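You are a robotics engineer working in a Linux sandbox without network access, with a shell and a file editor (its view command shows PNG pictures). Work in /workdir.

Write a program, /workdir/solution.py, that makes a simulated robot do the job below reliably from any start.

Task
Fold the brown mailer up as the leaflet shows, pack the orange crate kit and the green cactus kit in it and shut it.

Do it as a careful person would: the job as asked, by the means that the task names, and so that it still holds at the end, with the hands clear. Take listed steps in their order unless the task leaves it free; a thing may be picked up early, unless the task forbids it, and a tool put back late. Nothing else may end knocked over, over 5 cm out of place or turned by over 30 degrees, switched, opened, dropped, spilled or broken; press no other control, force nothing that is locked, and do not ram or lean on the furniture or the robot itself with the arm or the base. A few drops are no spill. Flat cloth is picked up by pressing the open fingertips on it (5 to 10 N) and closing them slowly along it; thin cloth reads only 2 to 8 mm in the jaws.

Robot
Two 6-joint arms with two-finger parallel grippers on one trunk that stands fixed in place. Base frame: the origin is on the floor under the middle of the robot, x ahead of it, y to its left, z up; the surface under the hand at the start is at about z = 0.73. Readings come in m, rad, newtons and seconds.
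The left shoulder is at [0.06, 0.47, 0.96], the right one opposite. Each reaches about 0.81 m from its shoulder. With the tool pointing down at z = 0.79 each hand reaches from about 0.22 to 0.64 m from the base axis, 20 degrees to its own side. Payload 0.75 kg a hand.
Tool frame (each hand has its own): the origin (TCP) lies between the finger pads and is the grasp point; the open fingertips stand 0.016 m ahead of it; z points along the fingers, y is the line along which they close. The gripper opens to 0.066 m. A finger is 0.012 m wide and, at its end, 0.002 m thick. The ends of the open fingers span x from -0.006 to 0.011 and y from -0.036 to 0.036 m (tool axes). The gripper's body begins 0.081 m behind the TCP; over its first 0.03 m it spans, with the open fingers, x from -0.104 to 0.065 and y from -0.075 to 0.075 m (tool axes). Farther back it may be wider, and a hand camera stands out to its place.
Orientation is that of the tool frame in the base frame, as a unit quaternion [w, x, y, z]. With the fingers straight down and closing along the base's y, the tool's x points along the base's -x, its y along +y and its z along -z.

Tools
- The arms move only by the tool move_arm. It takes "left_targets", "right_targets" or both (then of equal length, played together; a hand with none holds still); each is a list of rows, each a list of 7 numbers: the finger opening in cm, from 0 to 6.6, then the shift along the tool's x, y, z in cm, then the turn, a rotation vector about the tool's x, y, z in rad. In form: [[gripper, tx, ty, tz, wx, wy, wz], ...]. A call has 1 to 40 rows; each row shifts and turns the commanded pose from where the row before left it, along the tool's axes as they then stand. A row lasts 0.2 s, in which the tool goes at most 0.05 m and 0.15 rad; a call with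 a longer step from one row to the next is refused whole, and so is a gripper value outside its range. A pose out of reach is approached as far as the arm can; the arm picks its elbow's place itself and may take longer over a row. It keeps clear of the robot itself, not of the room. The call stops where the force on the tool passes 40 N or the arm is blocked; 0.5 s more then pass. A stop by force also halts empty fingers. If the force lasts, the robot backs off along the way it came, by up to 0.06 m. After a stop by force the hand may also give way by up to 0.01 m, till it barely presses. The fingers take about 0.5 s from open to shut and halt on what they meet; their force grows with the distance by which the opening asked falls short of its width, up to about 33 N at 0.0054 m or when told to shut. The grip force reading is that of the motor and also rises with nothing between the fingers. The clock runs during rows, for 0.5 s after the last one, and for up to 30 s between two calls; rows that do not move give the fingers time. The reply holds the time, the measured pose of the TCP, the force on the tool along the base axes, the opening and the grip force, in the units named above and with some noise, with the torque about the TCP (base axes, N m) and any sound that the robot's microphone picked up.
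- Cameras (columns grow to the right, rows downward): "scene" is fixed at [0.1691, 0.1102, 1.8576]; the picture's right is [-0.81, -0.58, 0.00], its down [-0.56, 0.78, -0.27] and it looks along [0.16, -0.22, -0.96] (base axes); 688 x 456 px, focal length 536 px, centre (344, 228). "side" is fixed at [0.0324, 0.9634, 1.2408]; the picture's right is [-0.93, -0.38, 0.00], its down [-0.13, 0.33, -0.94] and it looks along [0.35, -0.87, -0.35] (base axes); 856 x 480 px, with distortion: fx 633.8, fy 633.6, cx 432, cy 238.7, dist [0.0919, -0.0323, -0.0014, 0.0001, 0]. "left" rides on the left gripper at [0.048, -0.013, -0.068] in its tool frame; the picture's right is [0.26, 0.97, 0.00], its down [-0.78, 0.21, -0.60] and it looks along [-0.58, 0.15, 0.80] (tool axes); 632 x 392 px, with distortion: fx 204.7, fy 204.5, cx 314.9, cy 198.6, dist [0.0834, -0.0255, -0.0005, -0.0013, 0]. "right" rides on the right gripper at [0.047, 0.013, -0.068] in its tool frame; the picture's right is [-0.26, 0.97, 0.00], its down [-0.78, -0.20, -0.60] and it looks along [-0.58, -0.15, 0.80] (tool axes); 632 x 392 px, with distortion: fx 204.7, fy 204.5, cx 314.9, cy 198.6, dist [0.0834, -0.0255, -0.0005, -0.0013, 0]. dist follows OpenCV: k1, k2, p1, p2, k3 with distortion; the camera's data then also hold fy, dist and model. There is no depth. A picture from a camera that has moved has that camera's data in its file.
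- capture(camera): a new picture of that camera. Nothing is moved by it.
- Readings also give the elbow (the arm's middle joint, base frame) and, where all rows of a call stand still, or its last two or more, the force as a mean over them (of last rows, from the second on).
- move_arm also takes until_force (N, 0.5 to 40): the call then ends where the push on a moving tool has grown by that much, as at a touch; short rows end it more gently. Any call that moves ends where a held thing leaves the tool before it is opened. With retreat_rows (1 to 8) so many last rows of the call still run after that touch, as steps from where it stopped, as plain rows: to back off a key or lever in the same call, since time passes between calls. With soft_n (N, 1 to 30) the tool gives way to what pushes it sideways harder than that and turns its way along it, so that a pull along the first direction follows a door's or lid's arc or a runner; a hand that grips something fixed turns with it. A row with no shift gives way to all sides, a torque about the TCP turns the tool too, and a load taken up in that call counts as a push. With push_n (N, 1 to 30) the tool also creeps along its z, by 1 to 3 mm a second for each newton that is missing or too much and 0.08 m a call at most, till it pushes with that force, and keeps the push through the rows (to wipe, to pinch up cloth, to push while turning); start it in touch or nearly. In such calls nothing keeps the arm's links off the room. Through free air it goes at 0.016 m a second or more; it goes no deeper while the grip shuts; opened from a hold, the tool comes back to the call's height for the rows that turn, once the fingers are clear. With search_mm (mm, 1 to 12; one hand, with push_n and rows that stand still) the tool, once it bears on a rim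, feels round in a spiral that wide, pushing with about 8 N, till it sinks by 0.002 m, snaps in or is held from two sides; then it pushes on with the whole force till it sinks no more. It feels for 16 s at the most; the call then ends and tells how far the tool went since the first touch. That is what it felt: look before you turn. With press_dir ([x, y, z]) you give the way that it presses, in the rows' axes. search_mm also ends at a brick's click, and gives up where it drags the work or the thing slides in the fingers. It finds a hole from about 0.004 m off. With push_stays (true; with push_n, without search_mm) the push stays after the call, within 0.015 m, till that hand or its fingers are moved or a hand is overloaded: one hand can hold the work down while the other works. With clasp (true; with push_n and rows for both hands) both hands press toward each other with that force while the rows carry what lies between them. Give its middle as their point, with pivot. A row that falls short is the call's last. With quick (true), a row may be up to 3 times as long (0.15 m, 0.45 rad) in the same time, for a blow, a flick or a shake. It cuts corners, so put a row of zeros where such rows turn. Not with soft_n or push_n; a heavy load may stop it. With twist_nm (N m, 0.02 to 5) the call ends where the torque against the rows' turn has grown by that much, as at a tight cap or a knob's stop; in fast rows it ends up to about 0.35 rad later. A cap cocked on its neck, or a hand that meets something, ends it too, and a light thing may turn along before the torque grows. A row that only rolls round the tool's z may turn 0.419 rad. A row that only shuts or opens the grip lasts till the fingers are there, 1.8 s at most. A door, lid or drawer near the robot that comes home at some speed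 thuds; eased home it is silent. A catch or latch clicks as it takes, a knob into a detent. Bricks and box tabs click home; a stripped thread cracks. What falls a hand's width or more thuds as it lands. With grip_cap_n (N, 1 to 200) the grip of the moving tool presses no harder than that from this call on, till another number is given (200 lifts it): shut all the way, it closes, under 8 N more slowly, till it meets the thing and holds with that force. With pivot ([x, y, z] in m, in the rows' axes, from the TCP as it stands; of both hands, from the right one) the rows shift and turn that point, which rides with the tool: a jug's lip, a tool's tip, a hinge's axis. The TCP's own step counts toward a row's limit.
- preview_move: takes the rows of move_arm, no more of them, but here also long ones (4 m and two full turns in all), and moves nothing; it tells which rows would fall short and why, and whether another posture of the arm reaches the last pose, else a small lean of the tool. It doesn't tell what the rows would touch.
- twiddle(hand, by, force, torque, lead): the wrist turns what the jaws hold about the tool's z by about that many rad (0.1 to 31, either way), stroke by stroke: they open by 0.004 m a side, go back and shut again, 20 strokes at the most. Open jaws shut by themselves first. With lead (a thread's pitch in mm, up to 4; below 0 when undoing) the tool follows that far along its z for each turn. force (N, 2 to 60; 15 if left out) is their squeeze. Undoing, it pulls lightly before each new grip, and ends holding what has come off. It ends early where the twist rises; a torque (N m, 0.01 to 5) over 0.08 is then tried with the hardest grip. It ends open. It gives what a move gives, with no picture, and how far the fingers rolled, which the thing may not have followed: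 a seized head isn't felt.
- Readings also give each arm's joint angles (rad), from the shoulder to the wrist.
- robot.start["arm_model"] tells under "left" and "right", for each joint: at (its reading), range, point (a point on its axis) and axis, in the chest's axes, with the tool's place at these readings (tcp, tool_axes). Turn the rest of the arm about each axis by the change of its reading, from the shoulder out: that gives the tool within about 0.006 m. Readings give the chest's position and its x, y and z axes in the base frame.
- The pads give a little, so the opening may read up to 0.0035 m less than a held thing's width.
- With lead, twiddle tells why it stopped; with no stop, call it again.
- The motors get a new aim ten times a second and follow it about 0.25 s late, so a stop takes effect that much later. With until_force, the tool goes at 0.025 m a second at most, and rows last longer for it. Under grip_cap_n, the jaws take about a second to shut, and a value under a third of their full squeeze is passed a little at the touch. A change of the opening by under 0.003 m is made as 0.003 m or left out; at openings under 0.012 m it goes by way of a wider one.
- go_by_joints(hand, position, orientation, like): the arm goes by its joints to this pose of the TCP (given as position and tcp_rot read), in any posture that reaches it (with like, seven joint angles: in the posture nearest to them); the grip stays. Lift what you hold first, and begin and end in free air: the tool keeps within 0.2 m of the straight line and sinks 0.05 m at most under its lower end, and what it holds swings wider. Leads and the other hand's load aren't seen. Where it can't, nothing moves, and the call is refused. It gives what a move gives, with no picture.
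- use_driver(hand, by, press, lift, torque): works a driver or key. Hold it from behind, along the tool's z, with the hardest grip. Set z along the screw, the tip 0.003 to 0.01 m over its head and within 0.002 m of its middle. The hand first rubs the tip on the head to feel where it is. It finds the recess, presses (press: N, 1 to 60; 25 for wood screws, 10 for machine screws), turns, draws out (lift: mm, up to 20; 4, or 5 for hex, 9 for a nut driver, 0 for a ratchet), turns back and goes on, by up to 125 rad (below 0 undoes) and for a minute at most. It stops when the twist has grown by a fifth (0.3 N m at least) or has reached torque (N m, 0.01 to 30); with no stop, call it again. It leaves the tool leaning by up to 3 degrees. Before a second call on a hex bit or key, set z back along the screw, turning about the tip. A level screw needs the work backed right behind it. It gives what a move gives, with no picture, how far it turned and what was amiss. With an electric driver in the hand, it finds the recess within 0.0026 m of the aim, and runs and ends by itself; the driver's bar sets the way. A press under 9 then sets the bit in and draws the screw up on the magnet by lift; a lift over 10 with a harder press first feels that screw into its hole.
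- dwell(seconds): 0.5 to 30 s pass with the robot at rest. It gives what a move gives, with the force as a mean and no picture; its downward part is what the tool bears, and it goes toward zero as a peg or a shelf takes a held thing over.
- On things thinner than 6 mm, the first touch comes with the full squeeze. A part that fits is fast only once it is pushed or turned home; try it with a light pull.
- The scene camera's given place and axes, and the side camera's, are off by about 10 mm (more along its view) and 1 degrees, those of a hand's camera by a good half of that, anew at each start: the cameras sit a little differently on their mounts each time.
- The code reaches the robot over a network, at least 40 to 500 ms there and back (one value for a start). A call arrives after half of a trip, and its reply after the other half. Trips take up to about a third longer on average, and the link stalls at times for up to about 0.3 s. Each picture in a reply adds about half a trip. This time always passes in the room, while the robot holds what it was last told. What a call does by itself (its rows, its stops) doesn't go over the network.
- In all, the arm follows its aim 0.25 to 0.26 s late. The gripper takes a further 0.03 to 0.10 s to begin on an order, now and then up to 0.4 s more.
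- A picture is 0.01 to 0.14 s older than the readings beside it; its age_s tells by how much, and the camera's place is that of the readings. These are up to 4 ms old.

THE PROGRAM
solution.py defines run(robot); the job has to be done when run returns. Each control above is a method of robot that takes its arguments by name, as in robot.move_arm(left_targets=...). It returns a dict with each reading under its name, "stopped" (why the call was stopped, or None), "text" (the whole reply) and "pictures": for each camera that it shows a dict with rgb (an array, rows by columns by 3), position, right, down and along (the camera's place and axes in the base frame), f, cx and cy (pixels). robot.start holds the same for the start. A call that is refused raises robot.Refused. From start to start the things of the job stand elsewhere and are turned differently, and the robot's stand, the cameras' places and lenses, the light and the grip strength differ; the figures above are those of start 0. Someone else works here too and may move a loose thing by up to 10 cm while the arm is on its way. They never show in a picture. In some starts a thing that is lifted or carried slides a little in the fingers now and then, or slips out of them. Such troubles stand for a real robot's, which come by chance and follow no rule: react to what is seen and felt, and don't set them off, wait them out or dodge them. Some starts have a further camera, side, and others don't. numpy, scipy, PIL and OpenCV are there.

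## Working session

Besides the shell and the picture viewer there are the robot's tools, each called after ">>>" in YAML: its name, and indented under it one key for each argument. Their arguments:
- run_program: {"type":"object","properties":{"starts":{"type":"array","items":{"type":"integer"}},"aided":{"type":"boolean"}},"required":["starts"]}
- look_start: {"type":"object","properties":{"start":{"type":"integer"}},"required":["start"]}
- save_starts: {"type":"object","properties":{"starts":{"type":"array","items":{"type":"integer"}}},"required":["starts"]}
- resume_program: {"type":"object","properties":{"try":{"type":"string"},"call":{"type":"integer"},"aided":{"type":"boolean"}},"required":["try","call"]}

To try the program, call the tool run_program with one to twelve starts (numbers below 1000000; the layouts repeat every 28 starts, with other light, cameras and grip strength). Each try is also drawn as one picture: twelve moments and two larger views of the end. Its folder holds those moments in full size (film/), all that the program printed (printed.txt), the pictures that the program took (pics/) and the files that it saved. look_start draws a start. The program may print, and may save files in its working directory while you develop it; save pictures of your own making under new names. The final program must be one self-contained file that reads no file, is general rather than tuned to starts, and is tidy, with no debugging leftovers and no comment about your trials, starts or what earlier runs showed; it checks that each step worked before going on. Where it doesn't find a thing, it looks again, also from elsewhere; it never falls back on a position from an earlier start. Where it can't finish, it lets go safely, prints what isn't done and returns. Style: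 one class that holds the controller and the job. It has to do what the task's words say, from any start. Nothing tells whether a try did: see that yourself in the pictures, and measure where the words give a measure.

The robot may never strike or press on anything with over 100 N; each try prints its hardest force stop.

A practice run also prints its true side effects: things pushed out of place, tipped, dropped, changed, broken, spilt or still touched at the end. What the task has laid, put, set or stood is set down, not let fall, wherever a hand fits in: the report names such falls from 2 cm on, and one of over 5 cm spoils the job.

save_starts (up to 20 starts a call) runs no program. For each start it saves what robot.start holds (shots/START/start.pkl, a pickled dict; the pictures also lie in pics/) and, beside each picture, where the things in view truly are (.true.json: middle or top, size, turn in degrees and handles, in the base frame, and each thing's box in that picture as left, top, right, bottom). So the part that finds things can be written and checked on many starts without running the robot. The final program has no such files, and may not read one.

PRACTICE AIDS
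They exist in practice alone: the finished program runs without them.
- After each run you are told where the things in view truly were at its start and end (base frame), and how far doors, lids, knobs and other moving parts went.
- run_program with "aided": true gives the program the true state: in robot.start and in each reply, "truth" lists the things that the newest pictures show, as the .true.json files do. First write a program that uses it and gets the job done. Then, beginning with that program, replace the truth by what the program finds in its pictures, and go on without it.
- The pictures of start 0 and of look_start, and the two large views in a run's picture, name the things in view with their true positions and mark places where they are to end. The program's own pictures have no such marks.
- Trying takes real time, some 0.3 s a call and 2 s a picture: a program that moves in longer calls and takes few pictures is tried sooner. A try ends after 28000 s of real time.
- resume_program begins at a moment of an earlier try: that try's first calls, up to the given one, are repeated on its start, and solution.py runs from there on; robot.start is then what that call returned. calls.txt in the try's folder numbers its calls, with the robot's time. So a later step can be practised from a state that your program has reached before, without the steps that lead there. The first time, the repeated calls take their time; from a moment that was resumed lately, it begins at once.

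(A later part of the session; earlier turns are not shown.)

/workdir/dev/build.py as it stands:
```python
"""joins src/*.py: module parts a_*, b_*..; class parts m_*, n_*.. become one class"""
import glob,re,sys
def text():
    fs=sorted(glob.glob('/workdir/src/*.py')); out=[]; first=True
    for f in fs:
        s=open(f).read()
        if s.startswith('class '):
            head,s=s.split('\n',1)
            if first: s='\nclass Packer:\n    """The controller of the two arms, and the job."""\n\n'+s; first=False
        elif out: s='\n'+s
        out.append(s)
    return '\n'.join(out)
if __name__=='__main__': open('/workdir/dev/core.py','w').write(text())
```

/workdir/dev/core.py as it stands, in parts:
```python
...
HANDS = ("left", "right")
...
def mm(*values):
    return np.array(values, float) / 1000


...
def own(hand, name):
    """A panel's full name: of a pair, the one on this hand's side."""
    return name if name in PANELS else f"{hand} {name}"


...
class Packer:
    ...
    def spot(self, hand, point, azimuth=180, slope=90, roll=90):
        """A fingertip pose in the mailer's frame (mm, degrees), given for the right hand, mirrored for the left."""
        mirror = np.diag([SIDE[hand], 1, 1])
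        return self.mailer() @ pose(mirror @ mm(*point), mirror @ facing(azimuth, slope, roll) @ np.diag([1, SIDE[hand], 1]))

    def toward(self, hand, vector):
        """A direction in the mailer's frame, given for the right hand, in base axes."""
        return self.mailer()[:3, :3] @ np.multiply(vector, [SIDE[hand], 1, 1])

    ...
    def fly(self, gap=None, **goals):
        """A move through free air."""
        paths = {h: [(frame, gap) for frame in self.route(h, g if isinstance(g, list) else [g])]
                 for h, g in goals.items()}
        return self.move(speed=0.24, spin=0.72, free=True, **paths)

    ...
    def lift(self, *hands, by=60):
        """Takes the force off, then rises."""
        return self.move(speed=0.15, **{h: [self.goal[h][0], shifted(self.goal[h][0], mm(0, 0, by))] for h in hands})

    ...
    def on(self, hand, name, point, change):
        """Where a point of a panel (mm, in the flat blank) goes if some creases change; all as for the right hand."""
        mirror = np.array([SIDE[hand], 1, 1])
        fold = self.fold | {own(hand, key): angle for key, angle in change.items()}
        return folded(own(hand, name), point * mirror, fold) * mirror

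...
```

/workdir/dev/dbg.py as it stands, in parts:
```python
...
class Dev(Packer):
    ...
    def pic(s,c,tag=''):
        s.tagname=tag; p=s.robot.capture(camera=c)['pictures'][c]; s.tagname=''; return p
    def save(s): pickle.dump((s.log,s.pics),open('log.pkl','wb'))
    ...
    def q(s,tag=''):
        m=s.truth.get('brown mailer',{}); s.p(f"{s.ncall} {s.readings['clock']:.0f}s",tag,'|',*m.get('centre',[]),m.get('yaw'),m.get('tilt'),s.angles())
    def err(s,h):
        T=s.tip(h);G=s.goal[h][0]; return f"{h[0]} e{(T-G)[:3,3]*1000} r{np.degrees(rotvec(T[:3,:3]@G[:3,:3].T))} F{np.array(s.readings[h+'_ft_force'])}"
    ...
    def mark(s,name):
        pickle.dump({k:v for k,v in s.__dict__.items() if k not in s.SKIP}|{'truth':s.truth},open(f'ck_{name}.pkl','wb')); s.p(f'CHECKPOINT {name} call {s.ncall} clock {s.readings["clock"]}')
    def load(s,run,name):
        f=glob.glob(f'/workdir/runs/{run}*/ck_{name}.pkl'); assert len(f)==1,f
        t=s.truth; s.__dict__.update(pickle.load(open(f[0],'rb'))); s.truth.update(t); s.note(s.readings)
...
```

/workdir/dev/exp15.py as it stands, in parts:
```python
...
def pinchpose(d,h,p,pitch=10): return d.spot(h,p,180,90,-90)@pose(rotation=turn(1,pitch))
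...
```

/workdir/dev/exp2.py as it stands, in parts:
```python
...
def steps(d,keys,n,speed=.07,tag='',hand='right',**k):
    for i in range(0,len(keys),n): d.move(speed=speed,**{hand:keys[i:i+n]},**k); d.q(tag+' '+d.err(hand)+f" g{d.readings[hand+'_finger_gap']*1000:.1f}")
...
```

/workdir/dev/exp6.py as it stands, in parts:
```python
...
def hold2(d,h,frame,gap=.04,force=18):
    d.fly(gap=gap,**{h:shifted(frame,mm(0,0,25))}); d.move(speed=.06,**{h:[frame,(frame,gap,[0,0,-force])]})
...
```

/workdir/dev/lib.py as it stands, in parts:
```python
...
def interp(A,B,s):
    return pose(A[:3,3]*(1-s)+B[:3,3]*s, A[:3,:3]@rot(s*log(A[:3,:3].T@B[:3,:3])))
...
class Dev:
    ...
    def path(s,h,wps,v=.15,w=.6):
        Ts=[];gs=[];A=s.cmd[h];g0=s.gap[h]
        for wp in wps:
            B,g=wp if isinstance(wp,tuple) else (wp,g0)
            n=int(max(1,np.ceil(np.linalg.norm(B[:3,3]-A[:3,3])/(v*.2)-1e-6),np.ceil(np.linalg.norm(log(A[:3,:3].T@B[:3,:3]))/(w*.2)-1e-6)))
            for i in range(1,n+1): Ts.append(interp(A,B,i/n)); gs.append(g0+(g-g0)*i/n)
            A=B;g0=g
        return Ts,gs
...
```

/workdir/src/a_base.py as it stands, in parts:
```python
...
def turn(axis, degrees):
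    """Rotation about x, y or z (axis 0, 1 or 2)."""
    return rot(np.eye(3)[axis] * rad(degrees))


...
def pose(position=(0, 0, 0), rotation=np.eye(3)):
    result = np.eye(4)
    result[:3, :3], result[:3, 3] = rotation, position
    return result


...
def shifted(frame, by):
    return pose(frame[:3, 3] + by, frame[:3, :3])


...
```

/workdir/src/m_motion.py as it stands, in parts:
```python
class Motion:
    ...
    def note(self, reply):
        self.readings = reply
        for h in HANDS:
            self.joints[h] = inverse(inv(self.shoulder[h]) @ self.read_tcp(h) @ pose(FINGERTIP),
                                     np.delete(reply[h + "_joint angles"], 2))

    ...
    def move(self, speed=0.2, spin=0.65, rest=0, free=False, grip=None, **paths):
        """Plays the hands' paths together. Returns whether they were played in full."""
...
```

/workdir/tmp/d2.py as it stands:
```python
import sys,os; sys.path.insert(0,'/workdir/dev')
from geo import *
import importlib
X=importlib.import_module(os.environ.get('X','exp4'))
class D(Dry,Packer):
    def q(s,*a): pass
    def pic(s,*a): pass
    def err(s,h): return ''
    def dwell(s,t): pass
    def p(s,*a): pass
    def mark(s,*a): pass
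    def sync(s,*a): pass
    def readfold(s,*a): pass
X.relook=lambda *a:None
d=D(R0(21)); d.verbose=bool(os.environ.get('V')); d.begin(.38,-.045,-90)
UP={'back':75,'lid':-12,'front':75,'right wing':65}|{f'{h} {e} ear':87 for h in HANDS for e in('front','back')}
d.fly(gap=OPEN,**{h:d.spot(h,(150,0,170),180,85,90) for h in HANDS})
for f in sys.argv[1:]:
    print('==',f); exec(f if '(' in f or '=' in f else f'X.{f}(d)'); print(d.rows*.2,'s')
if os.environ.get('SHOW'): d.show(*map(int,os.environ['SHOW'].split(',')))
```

```bash
cd /workdir; dev/L 45 | sed -E 's/ (tf|low|rlw|llw)=[-0-9]+//g' | cut -c1-200
```

```text
123 231s l e[11.4 6.8 -5.7] F[10.4 -4. -7.2] g0.0 | 0.406 -0.041 -99.0 0 bw=82 fw=71 lbe=55 lfe=-4 lid=-8 rbe=83 rfe=81
124 233s l e[9.4 3.7 -4.3] F[-8. 7.4 4.3] g0.0 | 0.406 -0.041 -99.0 0 bw=62 fw=71 lbe=144 lfe=-4 lid=-8 rbe=83 rfe=81
126 236s done | 0.405 -0.041 -99.0 0 bw=62 fw=71 lbe=73 lfe=-4 rbe=83 rfe=81
128 240s l e[7.3 2.7 -5.6] F[-6.7 5.1 5.2] g0.0 | 0.405 -0.041 -99.0 0 bw=62 fw=92 lbe=73 lfe=64 lid=-8 rbe=83 rfe=81
129 242s l e[12.9 3.9 -5.3] F[8.9 -5.2 -6.5] g0.0 | 0.405 -0.041 -99.0 0 bw=62 fw=74 lbe=73 lfe=139 lid=-8 rbe=83 rfe=81
131 246s done | 0.405 -0.041 -99.0 0 bw=62 fw=73 lbe=73 lfe=71 lid=-8 rbe=83 rfe=81
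CHECKPOINT leftears call 134 clock 248.0
139 260s table r e[-2.2 0.2 3.4] F[-11.2 -6. 20.3] | 0.406 -0.043 -99.0 0 bw=62 fw=73 lbe=73 lfe=70 lid=-8 rbe=83 rfe=81
140 261s pressed g65.9 f0.1 r e[-0.7 0.8 0.5] F[-10.8 -19.1 12.6] | 0.406 -0.043 -99.0 0 bw=62 fw=73 lbe=73 lfe=70 lid=-8 rbe=83 rfe=81
off [0.1 0.7 1.9]
141 262s lift g65.9 f0.0 r e[-1.3 -0. -2.9] F[-1.5 -12.8 -5.6] | 0.406 -0.043 -99.0 0 bw=62 fw=73 lbe=73 lfe=70 lid=-8 rbe=83 rfe=81 riw=1 row=4 rwt=1
142 263s lift g65.9 f0.4 r e[-0.3 4. 1.3] F[-2.2 -7.2 -4.7] | 0.406 -0.043 -99.0 0 bw=62 fw=73 lbe=73 lfe=70 rbe=83 rfe=81 riw=15 row=2 rwt=17
143 264s lift g65.9 f0.0 r e[-0.7 5. 1.] F[-1.2 -4.4 -4.1] | 0.406 -0.043 -99.0 0 bw=62 fw=73 lbe=73 lfe=70 rbe=83 rfe=81 riw=16 row=2 rwt=30
144 265s push g65.9 f0.2 r e[-0.7 4.1 1.] F[-6.5 -11. 6.8] | 0.406 -0.043 -99.0 0 bw=62 fw=73 lbe=73 lfe=70 rbe=83 rfe=81 riw=16 rwt=36
145 266s push g65.9 f0.1 r e[-0.8 3.9 -0.6] F[-4.6 -6.9 3.2] | 0.406 -0.043 -99.0 0 bw=62 fw=73 lbe=73 lfe=70 rbe=83 rfe=81 riw=17 rwt=48
146 267s push g65.9 f0.1 r e[-1. 1.8 -2.4] F[-5.7 -7.8 4.8] | 0.406 -0.043 -99.0 0 bw=62 fw=73 lbe=73 lfe=70 rbe=83 rfe=81 riw=17 rwt=58
147 269s released | 0.406 -0.043 -99.0 0 bw=62 fw=73 lbe=73 lfe=70 rbe=83 rfe=81 riw=3 rwt=25
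CHECKPOINT rightcracked call 147 clock 269.0
149 274s up r e[0.6 0.2 0.5] F[-0.1 -2.3 -5.2] g0.0 | 0.406 -0.043 -99.0 0 bw=62 fw=73 lbe=73 lfe=70 rbe=83 rfe=81 riw=14 row=30 rwt=58
150 276s up r e[1.1 -2.2 1.3] F[-5.3 -4.9 3.9] g0.0 | 0.406 -0.043 -99.0 0 bw=62 fw=73 lbe=73 lfe=70 rbe=83 rfe=84 riw=14 row=75 rwt=59
151 278s raised | 0.406 -0.043 -99.0 0 bw=62 fw=73 lbe=73 lfe=70 rbe=83 rfe=81 riw=5 row=34 rwt=31
CHECKPOINT rightraised call 152 clock 280.6
155 293s pinched g2.0 f30.4 l e[2.1 -0.9 -0.5] F[1.7 -1.4 2.6] | 0.403 -0.043 -99.0 0 bw=63 fw=74 lbe=73 lfe=91 rbe=83 rfe=81 riw=5 row=33 rwt=30
156 294s pulled l e[-0.1 -0.5 2.2] F[-7.9 9.1 6.2] | 0.402 -0.043 -99.0 0 bw=63 fw=89 lbe=73 lfe=90 rbe=83 rfe=82 riw=5 row=30 rwt=30
158 298s left l e[-0.4 3.2 -1.1] F[1. 0.8 -3.] | 0.399 -0.041 -100.0 0 bw=63 fw=85 lbe=73 lfe=71 rbe=82 rfe=81 riw=5 row=29 rwt=30
161 302s pinched g20.4 f0.2 l e[0.1 0.3 -0.5] F[-6.1 8.4 2.3] | 0.399 -0.042 -100.0 0 bw=63 lbe=78 lfe=71 rbe=82 rfe=81 riw=5 row=29 rwt=30
162 303s pulled l e[5.5 -1.6 8.5] F[8.9 -9.2 0.] | 0.397 -0.043 -98.0 0 bw=67 lbe=88 lfe=70 rbe=82 rfe=81 riw=5 row=29 rwt=30
164 306s left l e[0.3 0.3 -0.5] F[-7.3 9.4 2.7] | 0.4 -0.042 -98.0 0 bw=67 lbe=73 lfe=70 rbe=82 rfe=81 riw=5 row=30 rwt=30
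tips [85. 18.7 48.] [85. -6.4 34.5]
167 309s there l e[0. -0.4 -0.4] F[-7.4 9.7 3.1] | 0.4 -0.042 -98.0 0 bw=67 fw=84 lbe=73 lfe=70 rbe=82 rfe=81 riw=5 row=30 rwt=30
168 312s pinched g2.2 f16.1 l e[3.1 -0.4 -0.] F[-4.2 5. 3.1] | 0.406 -0.047 -94.0 0 bw=67 fw=84 lbe=84 lfe=71 rbe=82 rfe=81 riw=5 row=31 rwt=30
170 314s slide l e[2.1 4.1 -2.4] F[2.8 -1.4 4.] g2.4 | 0.412 -0.049 -87.0 0 bw=79 fw=86 lbe=78 lfe=56 rfe=81 riw=5 row=34 rwt=31
171 315s slide l e[0.7 4.3 0.2] F[1.1 0.9 18.] g2.2 | 0.412 -0.049 -87.0 0 bw=83 fw=84 lbe=77 lfe=53 rfe=81 riw=5 row=34 rwt=31
172 316s slide l e[0.8 4.4 0.1] F[-1.3 4. 25.] g2.2 | 0.412 -0.049 -87.0 0 bw=83 fw=84 lbe=77 lfe=53 rfe=81 riw=5 row=34 rwt=31
173 317s clamped g2.2 f16.3 l e[0.8 4.3 0.2] F[-0.6 2.4 19.6] | 0.412 -0.049 -87.0 0 bw=83 fw=84 lbe=78 lfe=54 rfe=81 riw=5 row=34 rwt=31
CHECKPOINT leftclamped call 174 clock 317.1
175 320s up r e[3.5 -4.4 -0.7] F[0. -2.5 -5.] g30.2 | 0.412 -0.049 0.733 -87.0 1 bw=83 lbe=78 lfe=55 rbe=84 rfe=84 riw=6 row=64 rwt=36
176 321s up r e[3.5 -2.5 0.4] F[-4. -5. 4.8] g54.6 | 0.412 -0.049 -87.0 0 bw=83 lbe=77 lfe=55 rbe=89 rfe=89 riw=10 row=88 rwt=50
CHECKPOINT rightup call 176 clock 321.4
177 322s top r e[0.8 0.5 0.] F[-2.7 -4.9 4.6] g57.5 | 0.412 -0.049 -87.0 0 fw=82 lbe=77 lfe=55 rbe=90 rfe=90 riw=13 row=90 rwt=59
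178 324s top r e[2.2 0.2 3.9] F[5. -0.6 -1.4] g57.7 | 0.412 -0.049 -87.0 0 fw=82 lbe=77 lfe=55 rbe=90 rfe=90 riw=19 row=90 rwt=67
179 325s top r e[1.4 -1.1 -0.4] F[-2.6 -5.8 4.5] g54.9 | 0.412 -0.049 -87.0 0 fw=82 lbe=77 lfe=55 rbe=90 rfe=90 riw=36 row=90 rwt=72
180 326s top r e[2.1 -3.1 -1.7] F[-3.1 -5.1 5.8] g48.2 | 0.412 -0.049 -87.0 0 fw=83 lbe=77 lfe=54 rbe=90 rfe=90 riw=53 row=90 rwt=76
CHECKPOINT righttop call 181 clock 326.3
182 328s in r e[2.5 -4.7 -1.4] F[-3.9 -5.8 4.8] g38.4 | 0.412 -0.049 -87.0 0 bw=83 fw=83 lbe=77 lfe=54 rbe=90 rfe=90 riw=75 row=90 rwt=77
183 329s in r e[4.2 -4.8 0.4] F[-4.6 -5.6 6.3] g26.5 | 0.412 -0.049 -87.0 0 bw=83 fw=83 lbe=77 lfe=54 rbe=90 rfe=90 riw=90 row=90 rwt=76
184 330s in r e[4.8 -1.5 3.1] F[-2.7 -2.2 5.] g17.1 | 0.412 -0.05 -87.0 0 bw=83 fw=83 lbe=77 lfe=54 rbe=89 rfe=89 riw=98 row=89 rwt=74
185 332s in r e[4.8 0.4 3.3] F[-2.8 -5. 5.4] g11.1 | 0.412 -0.05 -87.0 0 bw=83 fw=83 lbe=77 lfe=54 rbe=90 rfe=90 riw=108 row=90 rwt=70
CHECKPOINT rightin call 185 clock 331.5
186 333s shut g8.8 f9.2 | 0.412 -0.05 -87.0 0 bw=83 fw=83 lbe=77 lfe=54 rbe=90 rfe=90 riw=111 row=90 rwt=69
187 335s down g8.8 f9.5 | 0.412 -0.05 -87.0 0 bw=83 fw=83 lbe=77 lfe=54 rbe=90 rfe=90 riw=110 row=90 rwt=70
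CHECKPOINT rightshut call 187 clock 334.7
```

```bash
cd /workdir
cat >> src/m_motion.py <<'E'

    def grip(self, hand, gap, cap=200):
        """Works the jaws alone and waits for them. Returns their opening."""
        self.goal[hand] = (self.goal[hand][0], gap, self.goal[hand][2])
        still = [[gap * 100, 0, 0, 0, 0, 0, 0]]
        self.note(self.robot.move_arm(**{hand + "_targets": still * 2}, grip_cap_n=cap))
        self.heard += self.readings["text"]
        return self.readings[hand + "_finger_gap"]
E
python3 dev/build.py
cat > dev/exp16.py <<'E'
from exp15 import *
def rise(d,h,wall,leave,top=96,F=0):
    d.sync(); ear=wall+' ear'; d.readfold(wall,own(h,ear)); b=d.fold[wall]; S=1 if wall=='back' else -1
    at=lambda b,z=0,x=0:pinchpose(d,h,d.on(h,ear,(85+38,S*(56.5+32),1.5),{wall:b,ear:90})+[x,0,z]+[0,-.18*z,0])
    d.fly(gap=.056,**{h:[at(b,45,3),at(b,0,3)]}); d.move(**{h:(at(b),.012)}); d.grip(h,0); d.q('pinched '+G(d,h)+d.err(h))
    d.move(speed=.05,rest=1,**{h:[(at(a),0,[0,0,-F*j/3]) for j,a in enumerate(np.linspace(b,top,4))]}); d.q('pulled '+d.err(h))
    d.move(speed=.02,**{h:at(leave)}); d.grip(h,.04); d.q('left '+d.err(h))
    d.move(speed=.1,**{h:at(leave,40)})
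def ratchet(d,h):
    o=HANDS[h=='left']; T,g,F=d.goal[h]
    d.move(**{h:(T,0,[0,0,-3])}); d.grip(h,0,5); d.q('light '+G(d,h))
    d.move(**{o:d.goal[o][0]}); d.grip(o,.03); d.lift(o,by=60); d.q('free')
    rise(d,o,'back',92,F=5); rise(d,o,'front',92,F=5); d.mark('ratchet')
    for f in (8,15): d.move(rest=2,**{h:(T,0,[0,0,-f])}); d.q(f'down {f} '+G(d,h))
    if 'click' not in d.heard:
        d.grip(h,0,12); d.move(rest=2,**{h:(T,0,[0,0,-20])}); d.q(f'down '+G(d,h))
    if 'click' in d.heard: d.move(**{h:T}); d.grip(h,.03); d.q('opened'); d.pic(h); d.mark('latched')
E
cat > solution.py <<'E'
import sys; sys.path.insert(0,'/workdir/dev')
from dbg import *
import exp16 as X
def run(robot):
    d=Dev(robot)
    try:
        d.load('045_start49','rightshut'); d.ncall=187
        X.ratchet(d,'right')
    except RuntimeError: pass
    finally: d.save()
E
```

```text
(no output)
```

>>> resume_program:
  try: "045_start49"
  call: 187
  aided: true

```text
start 49: the program ran to its end; ended at 364 s after 23 calls; force stops 0; side effects: mailer right side is still touched; mailer right inner is still touched; mailer right dust is still touched; picture: runs/046_start49/film.png
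truly, at the start (base frame, m): brown mailer middle [0.297, -0.045, 0.731], turned -93.0 degrees; orange crate kit middle [0.491, 0.193, 0.738], turned -96.0 degrees; brown mailer inside top [0.301, -0.046, 0.733], turned -93.0 degrees; green cactus kit middle [0.346, 0.296, 0.739], turned -103.0 degrees; pink-potted cactus middle [0.43, 0.365, 0.753], turned -81.0 degrees; blue-potted cactus middle [0.49, 0.365, 0.745], turned -63.0 degrees; yellow-potted cactus middle [0.49, 0.425, 0.747], turned -72.0 degrees; red-potted cactus middle [0.43, 0.425, 0.745], turned -90.0 degrees; white-potted cactus middle [0.55, 0.365, 0.749], turned -45.0 degrees; black-potted cactus middle [0.55, 0.425, 0.753], turned -54.0 degrees; bare slate base middle [0.487, 0.55, 0.738], turned -90.0 degrees; brown mailer front wall middle [0.209, -0.04, 0.731], turned to 0.0 degrees (shut 90.0, open 0.0); brown mailer right outer wall middle [0.29, -0.165, 0.731], turned to -0.0 degrees (shut 90.0, open 0.0); brown mailer back wall middle [0.385, -0.051, 0.731], turned to -0.0 degrees (shut 90.0, open 0.0); brown mailer right front ear middle [0.204, -0.15, 0.731], turned to -0.0 degrees (shut 90.0, open 0.0); brown mailer right wall top middle [0.288, -0.2, 0.731], turned to 0.0 degrees (shut 90.0, open 0.0)
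truly, at the end (base frame, m): brown mailer middle [0.41, -0.047, 0.731], turned -87.0 degrees; orange crate kit middle [0.51, 0.196, 0.738], turned -79.0 degrees; brown mailer inside top [0.414, -0.047, 0.733], turned -87.0 degrees; green cactus kit middle [0.346, 0.296, 0.739], turned -103.0 degrees; brown mailer right inner wall middle [0.415, -0.129, 0.766], turned to 109.9 degrees (shut 90.0, open 0.0); brown mailer right outer wall middle [0.415, -0.136, 0.763], turned to 90.0 degrees (shut 90.0, open 0.0); brown mailer right front ear middle [0.384, -0.134, 0.761], turned to 89.6 degrees (shut 90.0, open 0.0); brown mailer right wall top middle [0.415, -0.132, 0.796], turned to 70.2 degrees (shut 90.0, open 0.0); brown mailer right back ear middle [0.45, -0.13, 0.764], turned to 89.6 degrees (shut 90.0, open 0.0); brown mailer left front ear middle [0.372, 0.044, 0.761], turned to 70.7 degrees (shut 90.0, open 0.0); brown mailer left back ear middle [0.44, 0.047, 0.764], turned to 73.2 degrees (shut 90.0, open 0.0); brown mailer front wall middle [0.354, -0.051, 0.763], turned to 91.2 degrees (shut 90.0, open 0.0); brown mailer left outer wall middle [0.403, 0.072, 0.732], turned to 0.0 degrees (shut 90.0, open 0.0); brown mailer left lid wing middle [0.482, 0.057, 0.847], turned to 0.2 degrees (shut 90.0, open 0.0); brown mailer right lid wing middle [0.471, -0.127, 0.853], turned to 75.6 degrees (shut 90.0, open 0.0); brown mailer back wall middle [0.47, -0.044, 0.763], turned to 83.4 degrees (shut 90.0, open 0.0)
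truly, parts that move: brown mailer front wall turns from 90 (shut) to 0 (open) degrees: 0 at the start, 0 to 91.8 on the way, 91.2 at the end; brown mailer right outer wall turns from 90 (shut) to 0 (open) degrees: -0 at the start, -0 to 90.4 on the way, 90 at the end; brown mailer back wall turns from 90 (shut) to 0 (open) degrees: -0 at the start, -0 to 84 on the way, 83.4 at the end; brown mailer right front ear turns from 90 (shut) to 0 (open) degrees: -0 at the start, -0 to 90.1 on the way, 89.6 at the end; brown mailer right wall top turns from 90 (shut) to 0 (open) degrees: 0 at the start, -0.2 to 76.8 on the way, 70.2 at the end; brown mailer right inner wall turns from 90 (shut) to 0 (open) degrees: -0.2 at the start, -0.3 to 111 on the way, 109.9 at the end; brown mailer left front ear turns from 90 (shut) to 0 (open) degrees: -4.5 at the start, -4.5 to 138.7 on the way, 70.7 at the end; brown mailer left outer wall turns from 90 (shut) to 0 (open) degrees: 0 at the start, 0 to 1.2 on the way, 0 at the end
```

```bash
cd /workdir; dev/L 46 | sed -E 's/ (tf|low|rlw|llw)=[-0-9]+//g' | cut -c1-200
```

```text
189 337s light g8.3 f22.3 | 0.412 -0.05 -87.0 0 bw=83 fw=83 lbe=77 lfe=54 rbe=90 rfe=90 riw=110 row=90 rwt=70
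192 341s free | 0.412 -0.05 -87.0 0 bw=82 fw=83 lbe=73 lfe=55 rbe=90 rfe=90 riw=110 row=90 rwt=70
195 345s pinched g1.8 f33.0 l e[1.8 0.1 -1.] F[-5.3 8.4 2.4] | 0.412 -0.049 -87.0 0 bw=83 fw=83 lbe=89 lfe=55 rbe=90 rfe=90 riw=110 row=90 rwt=70
196 346s pulled l e[8.7 -0.3 6.8] F[3. -4.2 12.4] | 0.412 -0.049 -87.0 0 bw=84 fw=83 lbe=90 lfe=55 rbe=90 rfe=90 riw=110 row=90 rwt=70
198 349s left l e[4.2 0.7 4.7] F[-7.7 10.9 1.8] | 0.411 -0.049 -87.0 0 bw=84 fw=83 lbe=73 lfe=55 rbe=90 rfe=90 riw=110 row=90 rwt=70
202 354s pinched g1.8 f33.0 l e[2.1 1.1 -0.5] F[-4.8 8.2 1.] | 0.41 -0.047 -87.0 0 bw=84 fw=84 lbe=73 lfe=90 rbe=90 rfe=90 riw=110 row=90 rwt=70
203 356s pulled l e[-0.1 0.7 1.9] F[-7.3 8.1 12.4] | 0.41 -0.047 -87.0 0 bw=84 fw=91 lbe=73 lfe=91 rbe=90 rfe=90 riw=110 row=90 rwt=70
205 358s left l e[1.8 -0.1 0.9] F[4.5 -8.7 -3.6] | 0.41 -0.047 -87.0 0 bw=84 fw=91 lbe=73 lfe=71 rbe=90 rfe=90 riw=110 row=90 rwt=70
CHECKPOINT ratchet call 206 clock 359.2
207 360s down 8 g8.3 f23.1 | 0.41 -0.047 -87.0 0 bw=84 fw=91 lbe=73 lfe=71 rbe=90 rfe=90 riw=110 row=90 rwt=70
208 362s down 15 g8.3 f22.9 | 0.41 -0.047 -87.0 0 bw=84 fw=91 lbe=73 lfe=71 rbe=90 rfe=90 riw=110 row=90 rwt=70
210 364s down g8.3 f22.4 | 0.41 -0.047 -87.0 0 bw=83 fw=91 lbe=73 lfe=71 rbe=90 rfe=90 riw=110 row=90 rwt=70
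```

```bash
cd /workdir; ls runs/046_start49/film | tail -4; python3 - <<'E'
import cv2
im=cv2.imread('/workdir/runs/046_start49/film.png'); print(im.shape)
h,w=im.shape[:2]; cv2.imwrite('/workdir/tmp/a.png',im[int(h*.58):])
E
```

```text
08_321s.png
09_339s.png
10_358s.png
11_364s.png
(1000, 1280, 3)
```

View /workdir/tmp/a.png

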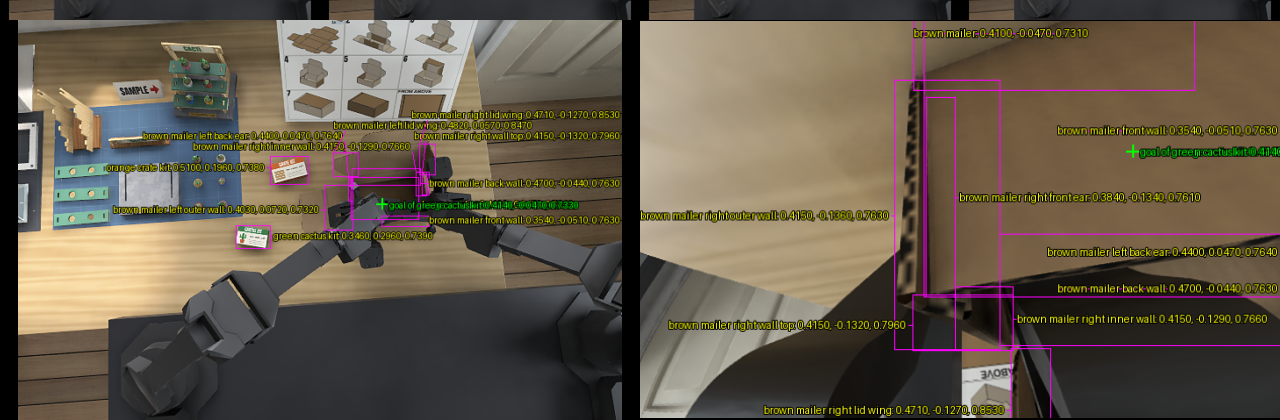

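```bash
cd /workdir; cat >> dev/exp16.py <<'E'
def ratchet(d,h):
    o=HANDS[h=='left']; T,g,F=d.goal[h]
    d.move(**{h:T}); d.grip(h,.017); d.q('eased '+G(d,h))
    P=lambda x,y,z,p:d.spot(h,(x,y,z),180,90,90)@pose(rotation=turn(1,-p))
    d.move(speed=.05,**{h:P(82,10,18,32)}); d.q('moved '+G(d,h)+d.err(h)); T=P(85,10,18,32)
    d.move(grip=6,rest=7,**{h:(T,0)}); d.q('light '+G(d,h)+d.err(h))
    d.move(grip=200,**{o:d.goal[o][0]}); d.grip(o,.03); d.lift(o,by=60); d.q('free '+G(d,h))
    rise(d,o,'back',92,F=10); d.q(G(d,h)); rise(d,o,'front',92,F=6); d.mark('ratchet')
    for f in (8,15): d.move(rest=2,**{h:(T,0,[0,0,-f])}); d.q(f'down {f} '+G(d,h))
    if 'click' not in d.heard:
        d.grip(h,0,12); d.move(rest=2,**{h:(T,0,[0,0,-20])}); d.q(f'down '+G(d,h))
    if 'click' in d.heard: d.move(**{h:T}); d.grip(h,.03); d.q('opened'); d.pic(h); d.mark('latched')
E
```

```text
(no output)
```

>>> resume_program:
  try: "045_start49"
  call: 187
  aided: true

```text
start 49: the program ran to its end; ended at 369 s after 25 calls; force stops 0; side effects: mailer right side is still touched; mailer right inner is still touched; picture: runs/047_start49/film.png
truly, at the start (base frame, m): brown mailer middle [0.297, -0.045, 0.731], turned -93.0 degrees; orange crate kit middle [0.491, 0.193, 0.738], turned -96.0 degrees; brown mailer inside top [0.301, -0.046, 0.733], turned -93.0 degrees; green cactus kit middle [0.346, 0.296, 0.739], turned -103.0 degrees; pink-potted cactus middle [0.43, 0.365, 0.753], turned -81.0 degrees; blue-potted cactus middle [0.49, 0.365, 0.745], turned -63.0 degrees; yellow-potted cactus middle [0.49, 0.425, 0.747], turned -72.0 degrees; red-potted cactus middle [0.43, 0.425, 0.745], turned -90.0 degrees; white-potted cactus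 middle [0.55, 0.365, 0.749], turned -45.0 degrees; black-potted cactus middle [0.55, 0.425, 0.753], turned -54.0 degrees; bare slate base middle [0.487, 0.55, 0.738], turned -90.0 degrees; brown mailer front wall middle [0.209, -0.04, 0.731], turned to 0.0 degrees (shut 90.0, open 0.0); brown mailer right outer wall middle [0.29, -0.165, 0.731], turned to -0.0 degrees (shut 90.0, open 0.0); brown mailer back wall middle [0.385, -0.051, 0.731], turned to -0.0 degrees (shut 90.0, open 0.0); brown mailer right front ear middle [0.204, -0.15, 0.731], turned to -0.0 degrees (shut 90.0, open 0.0); brown mailer right wall top middle [0.288, -0.2, 0.731], turned to 0.0 degrees (shut 90.0, open 0.0)
truly, at the end (base frame, m): brown mailer middle [0.413, -0.053, 0.731], turned -88.0 degrees; orange crate kit middle [0.51, 0.196, 0.738], turned -79.0 degrees; brown mailer inside top [0.417, -0.053, 0.733], turned -88.0 degrees; green cactus kit middle [0.346, 0.296, 0.739], turned -103.0 degrees; brown mailer right outer wall middle [0.417, -0.141, 0.763], turned to 90.0 degrees (shut 90.0, open 0.0); brown mailer right inner wall middle [0.417, -0.135, 0.766], turned to 109.8 degrees (shut 90.0, open 0.0); brown mailer right wall top middle [0.417, -0.138, 0.796], turned to 70.3 degrees (shut 90.0, open 0.0); brown mailer right front ear middle [0.386, -0.139, 0.761], turned to 89.6 degrees (shut 90.0, open 0.0); brown mailer left front ear middle [0.377, 0.039, 0.761], turned to 70.6 degrees (shut 90.0, open 0.0); brown mailer left back ear middle [0.443, 0.041, 0.763], turned to 73.2 degrees (shut 90.0, open 0.0); brown mailer left outer wall middle [0.408, 0.067, 0.732], turned to 0.6 degrees (shut 90.0, open 0.0); brown mailer right lid wing middle [0.463, -0.134, 0.853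], turned to 75.5 degrees (shut 90.0, open 0.0); brown mailer back wall middle [0.471, -0.05, 0.763], turned to 87.8 degrees (shut 90.0, open 0.0); brown mailer left lid wing middle [0.477, 0.05, 0.849], turned to 0.2 degrees (shut 90.0, open 0.0); brown mailer front wall middle [0.357, -0.055, 0.763], turned to 91.2 degrees (shut 90.0, open 0.0); brown mailer left wall top middle [0.407, 0.102, 0.732], turned to 0.1 degrees (shut 90.0, open 0.0)
truly, parts that move: brown mailer front wall turns from 90 (shut) to 0 (open) degrees: 0 at the start, 0 to 91.2 on the way, 91.2 at the end; brown mailer right outer wall turns from 90 (shut) to 0 (open) degrees: -0 at the start, -0 to 90 on the way, 90 at the end; brown mailer back wall turns from 90 (shut) to 0 (open) degrees: -0 at the start, -0 to 88.4 on the way, 87.8 at the end; brown mailer right front ear turns from 90 (shut) to 0 (open) degrees: -0 at the start, -0 to 89.6 on the way, 89.6 at the end; brown mailer right wall top turns from 90 (shut) to 0 (open) degrees: 0 at the start, 0 to 70.3 on the way, 70.3 at the end; brown mailer right inner wall turns from 90 (shut) to 0 (open) degrees: 110.1 at the start, 105.6 to 110.8 on the way, 109.8 at the end; brown mailer left outer wall turns from 90 (shut) to 0 (open) degrees: 0 at the start, 0 to 0.6 on the way, 0.6 at the end; brown mailer left back ear turns from 90 (shut) to 0 (open) degrees: 77.3 at the start, 73.2 to 89.5 on the way, 73.2 at the end
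```

```bash
cd /workdir; dev/L 47 | sed -E 's/ (tf|low|llw)=[-0-9]+//g' | cut -c1-200
```

```text
189 338s eased g16.9 f0.3 | 0.412 -0.05 -87.0 0 bw=83 fw=83 lbe=77 lfe=54 rfe=90 riw=106 rlw=76 row=90 rwt=69
190 339s moved g17.1 f1.2 r e[0.3 0.1 -0.1] F[-0.7 -0.2 3.8] | 0.413 -0.05 -87.0 0 bw=83 fw=83 lbe=77 lfe=54 rfe=89 riw=106 rlw=76 row=89 rwt=66
191 341s light g8.7 f10.1 r e[1.3 -0.2 -0.2] F[5.7 6.9 -0.3] | 0.413 -0.05 -87.0 0 bw=83 fw=83 lbe=78 lfe=55 rfe=90 riw=110 rlw=76 row=90 rwt=70
194 345s free g8.7 f11.2 | 0.414 -0.053 -87.0 0 bw=82 fw=83 lbe=73 lfe=55 rfe=90 riw=110 rlw=76 row=90 rwt=70
197 349s pinched g1.8 f32.6 l e[1.5 0. -1.4] F[-1.5 2.9 2.3] | 0.414 -0.053 -87.0 0 bw=82 fw=83 lbe=90 lfe=55 rfe=90 riw=111 rlw=76 row=90 rwt=69
198 351s pulled l e[5.2 0.5 3.6] F[3.4 -1.5 10.7] | 0.414 -0.053 -87.0 0 bw=88 fw=83 lbe=89 lfe=55 rfe=90 riw=110 rlw=76 row=90 rwt=70
200 353s left l e[2. -1.1 3.7] F[-8.3 8.2 1.2] | 0.413 -0.052 -86.0 0 bw=88 fw=83 lbe=73 lfe=55 rfe=90 riw=111 rlw=76 row=90 rwt=69
201 354s g8.7 f10.6 | 0.413 -0.052 -87.0 0 bw=88 fw=83 lbe=73 lfe=55 lid=-8 rfe=90 riw=111 rlw=76 row=90 rwt=69
204 358s pinched g1.8 f32.7 l e[4.2 -0.3 -0.7] F[-1.3 3.8 1.7] | 0.413 -0.052 -87.0 0 bw=88 fw=85 lbe=73 lfe=90 rfe=90 riw=111 rlw=76 row=90 rwt=69
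205 360s pulled l e[1.6 -1.1 2.9] F[-4.7 3.9 12.2] | 0.414 -0.052 -87.0 1 bw=88 fw=91 lbe=73 lfe=90 rfe=90 riw=111 rlw=76 row=90 rwt=69
207 362s left l e[2. 2. -1.7] F[6.4 -8.1 -4.9] | 0.413 -0.052 -87.0 1 bw=88 fw=91 lbe=73 lfe=71 rfe=90 riw=111 rlw=76 row=90 rwt=69
CHECKPOINT ratchet call 208 clock 363.7
209 365s down 8 g8.7 f10.9 | 0.413 -0.053 -88.0 0 bw=88 fw=91 lbe=73 lfe=71 rfe=90 riw=111 rlw=76 row=90 rwt=69
210 366s down 15 g8.7 f10.9 | 0.413 -0.053 -88.0 0 bw=88 fw=91 lbe=73 lfe=71 rfe=90 riw=110 rlw=76 row=90 rwt=70
212 369s down g8.7 f10.9 | 0.413 -0.053 -88.0 0 bw=88 fw=91 lbe=73 lfe=71 rfe=90 riw=110 rlw=76 row=90 rwt=70
```

```bash
cd /workdir; ls runs/043_start77/p_* runs/045_start49/p_*; python3 - <<'E'
import cv2,numpy as np,pickle,sys
sys.path.insert(0,'dev')
a=cv2.imread('runs/043_start77/p_04_right.png'); b=cv2.imread('runs/043_start77/p_08_right.png')
import glob
f=sorted(glob.glob('runs/045_start49/p_*'))
ims=[cv2.imread(x) for x in f]
cv2.imwrite('tmp/a.png',np.vstack([np.hstack([a,b]),np.hstack([ims[-2],ims[-1]])]))
E
```

```text
runs/043_start77/p_00_scene.png
runs/043_start77/p_01_left.png
runs/043_start77/p_02_right.png
runs/043_start77/p_03_left.png
runs/043_start77/p_04_right.png
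runs/043_start77/p_05_left.png
runs/043_start77/p_06_right.png
runs/043_start77/p_07_left.png
runs/043_start77/p_08_right.png
runs/043_start77/p_09_left.png
runs/043_start77/p_10_right.png
runs/043_start77/p_11_left.png
runs/043_start77/p_12_right.png
runs/045_start49/p_00_left.png
runs/045_start49/p_01_right.png
runs/045_start49/p_02_left.png
runs/045_start49/p_03_left.png
runs/045_start49/p_04_left.png
runs/045_start49/p_05_right.png
runs/045_start49/p_06_right.png
```

View /workdir/tmp/a.png

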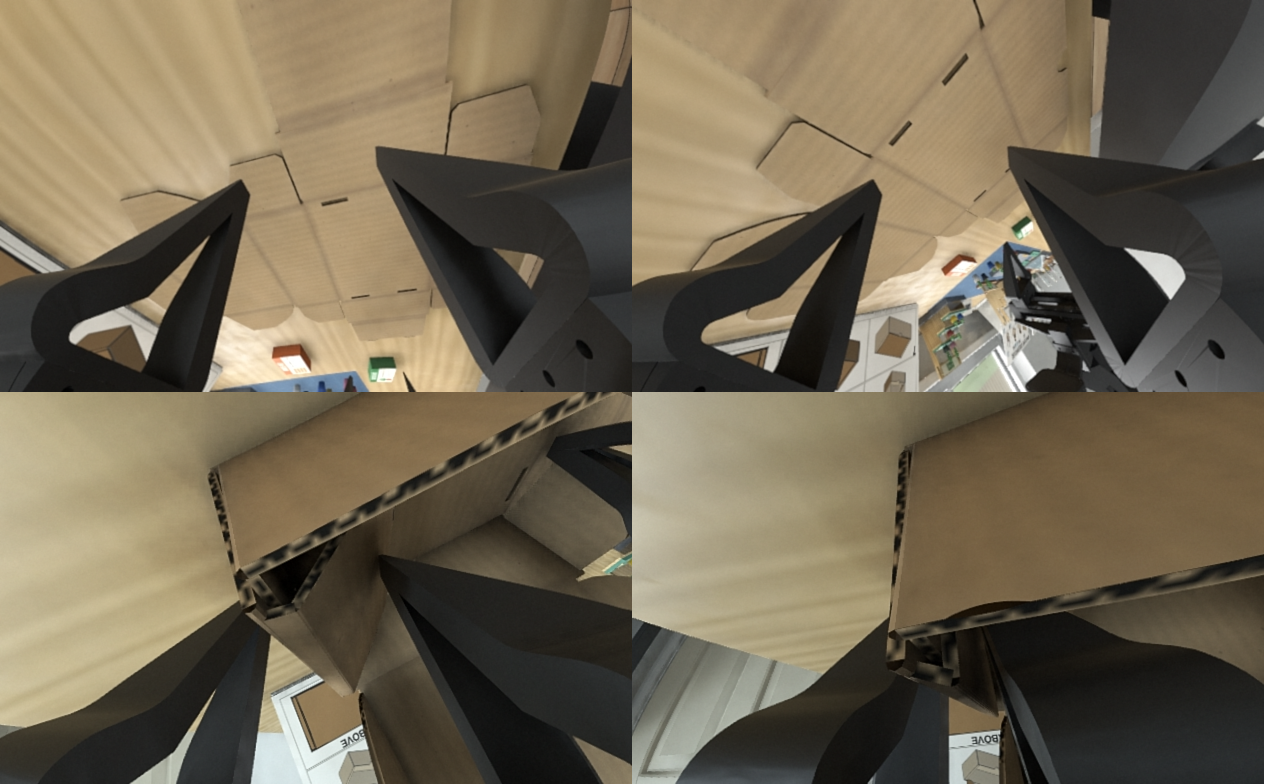

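```bash
cd /workdir
cat > dev/exp17.py <<'E'
from exp16 import *
def curl(d,h):
    o=HANDS[h=='left']; d.sync(); d.readfold(own(h,'top')); t0=d.fold[own(h,'top')]; k=lambda phi,t,i,s,Fn=0,Ft=0:N(d,h,phi,t,i,s,45,0,Fn,Ft,0)
    T=k(0,t0,0,48)[0]
    d.fly(gap=0,**{h:[d.spot(h,(245,0,70),180,55,90),shifted(T,d.toward(h,mm(22,0,10))),shifted(T,d.toward(h,mm(12,0,0)))]}); d.fold[own(h,'top')]=0
    steps(d,[k(0,t0,0,48),k(10,t0+10,5,42),k(25,45,8,32,1.5),k(42,48,8,28,1.5),k(32,70,10,30,2),k(20,100,11,32,2.5,-.5),k(10,125,11,32,2.5,-1),k(8,140,11,32,2.5,-1)],2,hand=h,tag='curl')
    d.move(speed=.08,**{h:[k(10,100,5,32),k(12,70,0,32),k(12,45,0,32)]}); d.fly(**{h:d.spot(h,(215,0,70),180,48,90)}); d.q('curled'); d.mark(h+'curled')
def jaw(d,h,B,sl,g,F=(0,0),y=0):
    m=np.add(B,g/2*e2(sl+90))
    return d.spot(h,(m[0],y,m[1]),180,sl,90)@pose(rotation=turn(1,np.interp(sl,[58,80],[0,-20]))),g/1000,d.toward(h,[F[0],0,F[1]])
def roll(d,h):
    d.sync(); d.readfold(own(h,'top'),own(h,'outer')); p0=d.fold[own(h,'outer')]; d.fold[own(h,'top')]=0
    def k(phi,sl,over,push=0):
        R=np.array([88,1.5])+63*e2(phi)+1.5*e2(phi-90); B=R-over*e2(max(sl,phi)); B[1]=max(B[1],1.5)
        return jaw(d,h,B,sl,57,push*e2(phi+90))
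    T=k(p0,44,6)[0]
    d.fly(gap=.057,**{h:[shifted(T,d.toward(h,mm(70,0,40))),shifted(T,d.toward(h,mm(45,0,12)))]}); d.move(speed=.06,**{h:shifted(T,d.toward(h,mm(12,0,-3)))})
    steps(d,[k(p0,44,6),k(p0+10,44,8,1),k(40,44,10,1.5),k(55,46,12,1.5),k(70,50,13,1.5),k(82,54,14,2),k(91,57,16,2.5)],2,hand=h,tag='up'); d.mark(h+'up')
    J=lambda z,sl,g,Fz=0,Fx=-1:jaw(d,h,(89.5,z),sl,g,(Fx,Fz))
    steps(d,[J(42,64,55,-1.5),J(36,70,52,-2),J(28,76,44,-2),J(22,82,33,-2),J(18,87,23,-2,0),J(16,90,16,-2,0)],1,hand=h,tag='in',rest=1,speed=.04); d.mark(h+'in')
    T=J(16,90,10)[0]; d.move(rest=8,grip=6,**{h:(T,0,[0,0,-3])}); d.q('shut '+G(d,h))
    d.move(rest=2,**{h:(T,0,[0,0,-12])}); d.q('down '+G(d,h)); d.mark(h+'shut'); d.pic(h)
    if 'click' in d.heard: d.move(**{h:T}); d.grip(h,.03); d.q('opened '+G(d,h)); d.pic(h); d.mark(h+'opened')
def walls(d,o,holder=(10,-8,180,70,180)):
    d.lift(o,by=100)
    d.fly(gap=.04,**{o:[d.spot(o,(70,-40,140),180,85,150),d.spot(o,(90,-40,140),180,90,0),pinchpose(d,o,(85,-20,115))]})
    rise(d,o,'back',82,F=4); rise(d,o,'front',87,F=3)
    d.fly(gap=.04,**{o:[d.spot(o,(90,-40,140),180,90,0),d.spot(o,(70,-40,140),180,85,150),d.spot(o,(holder[0]+5,holder[1],110),*holder[2:])]}); d.sync()
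    hold2(d,o,d.spot(o,(*holder[:2],3),*holder[2:])); d.q('held'); d.mark('walls')
E
X=exp17 python3 tmp/d2.py "d.readings['right_grasp_force']=0;d.readings['left_grasp_force']=0; d.begin(.405,-.04,-99); d.fold=dict(UP); d.fold.update({'right top':25,'back':78,'front':85,'lid':-8,'left wing':0})" "X.hold2(d,'left',d.spot('left',(10,-8,3),180,70,180)); X.curl(d,'right')" "X.walls(d,'left')" "d.fold.update({'right outer':15}); X.roll(d,'right')" 2>&1 | sed -E 's/ [lr].f[+-]\/[a-z]+=[-0-9]+//g' | awk 'NF>4' | cut -c1-170
cat > solution.py <<'E'
import sys; sys.path.insert(0,'/workdir/dev')
from dbg import *
import exp17 as X
def run(robot):
    d=Dev(robot)
    try:
        d.load('045_start49','rightcracked'); d.ncall=147
        X.curl(d,'right'); X.walls(d,'left'); X.roll(d,'right')
    except RuntimeError: pass
    finally: d.save()
E
```

```text
== d.readings['right_grasp_force']=0;d.readings['left_grasp_force']=0; d.begin(.405,-.04,-99); d.fold=dict(UP); d.fold.update({'right top':25,'back':78,'front':85,'lid':-
Traceback (most recent call last):
  File "/workdir/tmp/d2.py", line 19, in <module>
    print('==',f); exec(f if '(' in f or '=' in f else f'X.{f}(d)'); print(d.rows*.2,'s')
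  File "<string>", line 1, in <module>
  File "/workdir/dev/exp17.py", line 27, in walls
  File "/workdir/dev/exp16.py", line 5, in rise
    d.fly(gap=.056,**{h:[at(b,45,3),at(b,0,3)]}); d.move(**{h:(at(b),.012)}); d.grip(h,0); d.q('pinched '+G(d,h)+d.err(h))
  File "/workdir/dev/core.py", line 449, in grip
    self.note(self.robot.move_arm(**{hand + "_targets": still * 2}, grip_cap_n=cap))
AttributeError: 'R0' object has no attribute 'move_arm'
```

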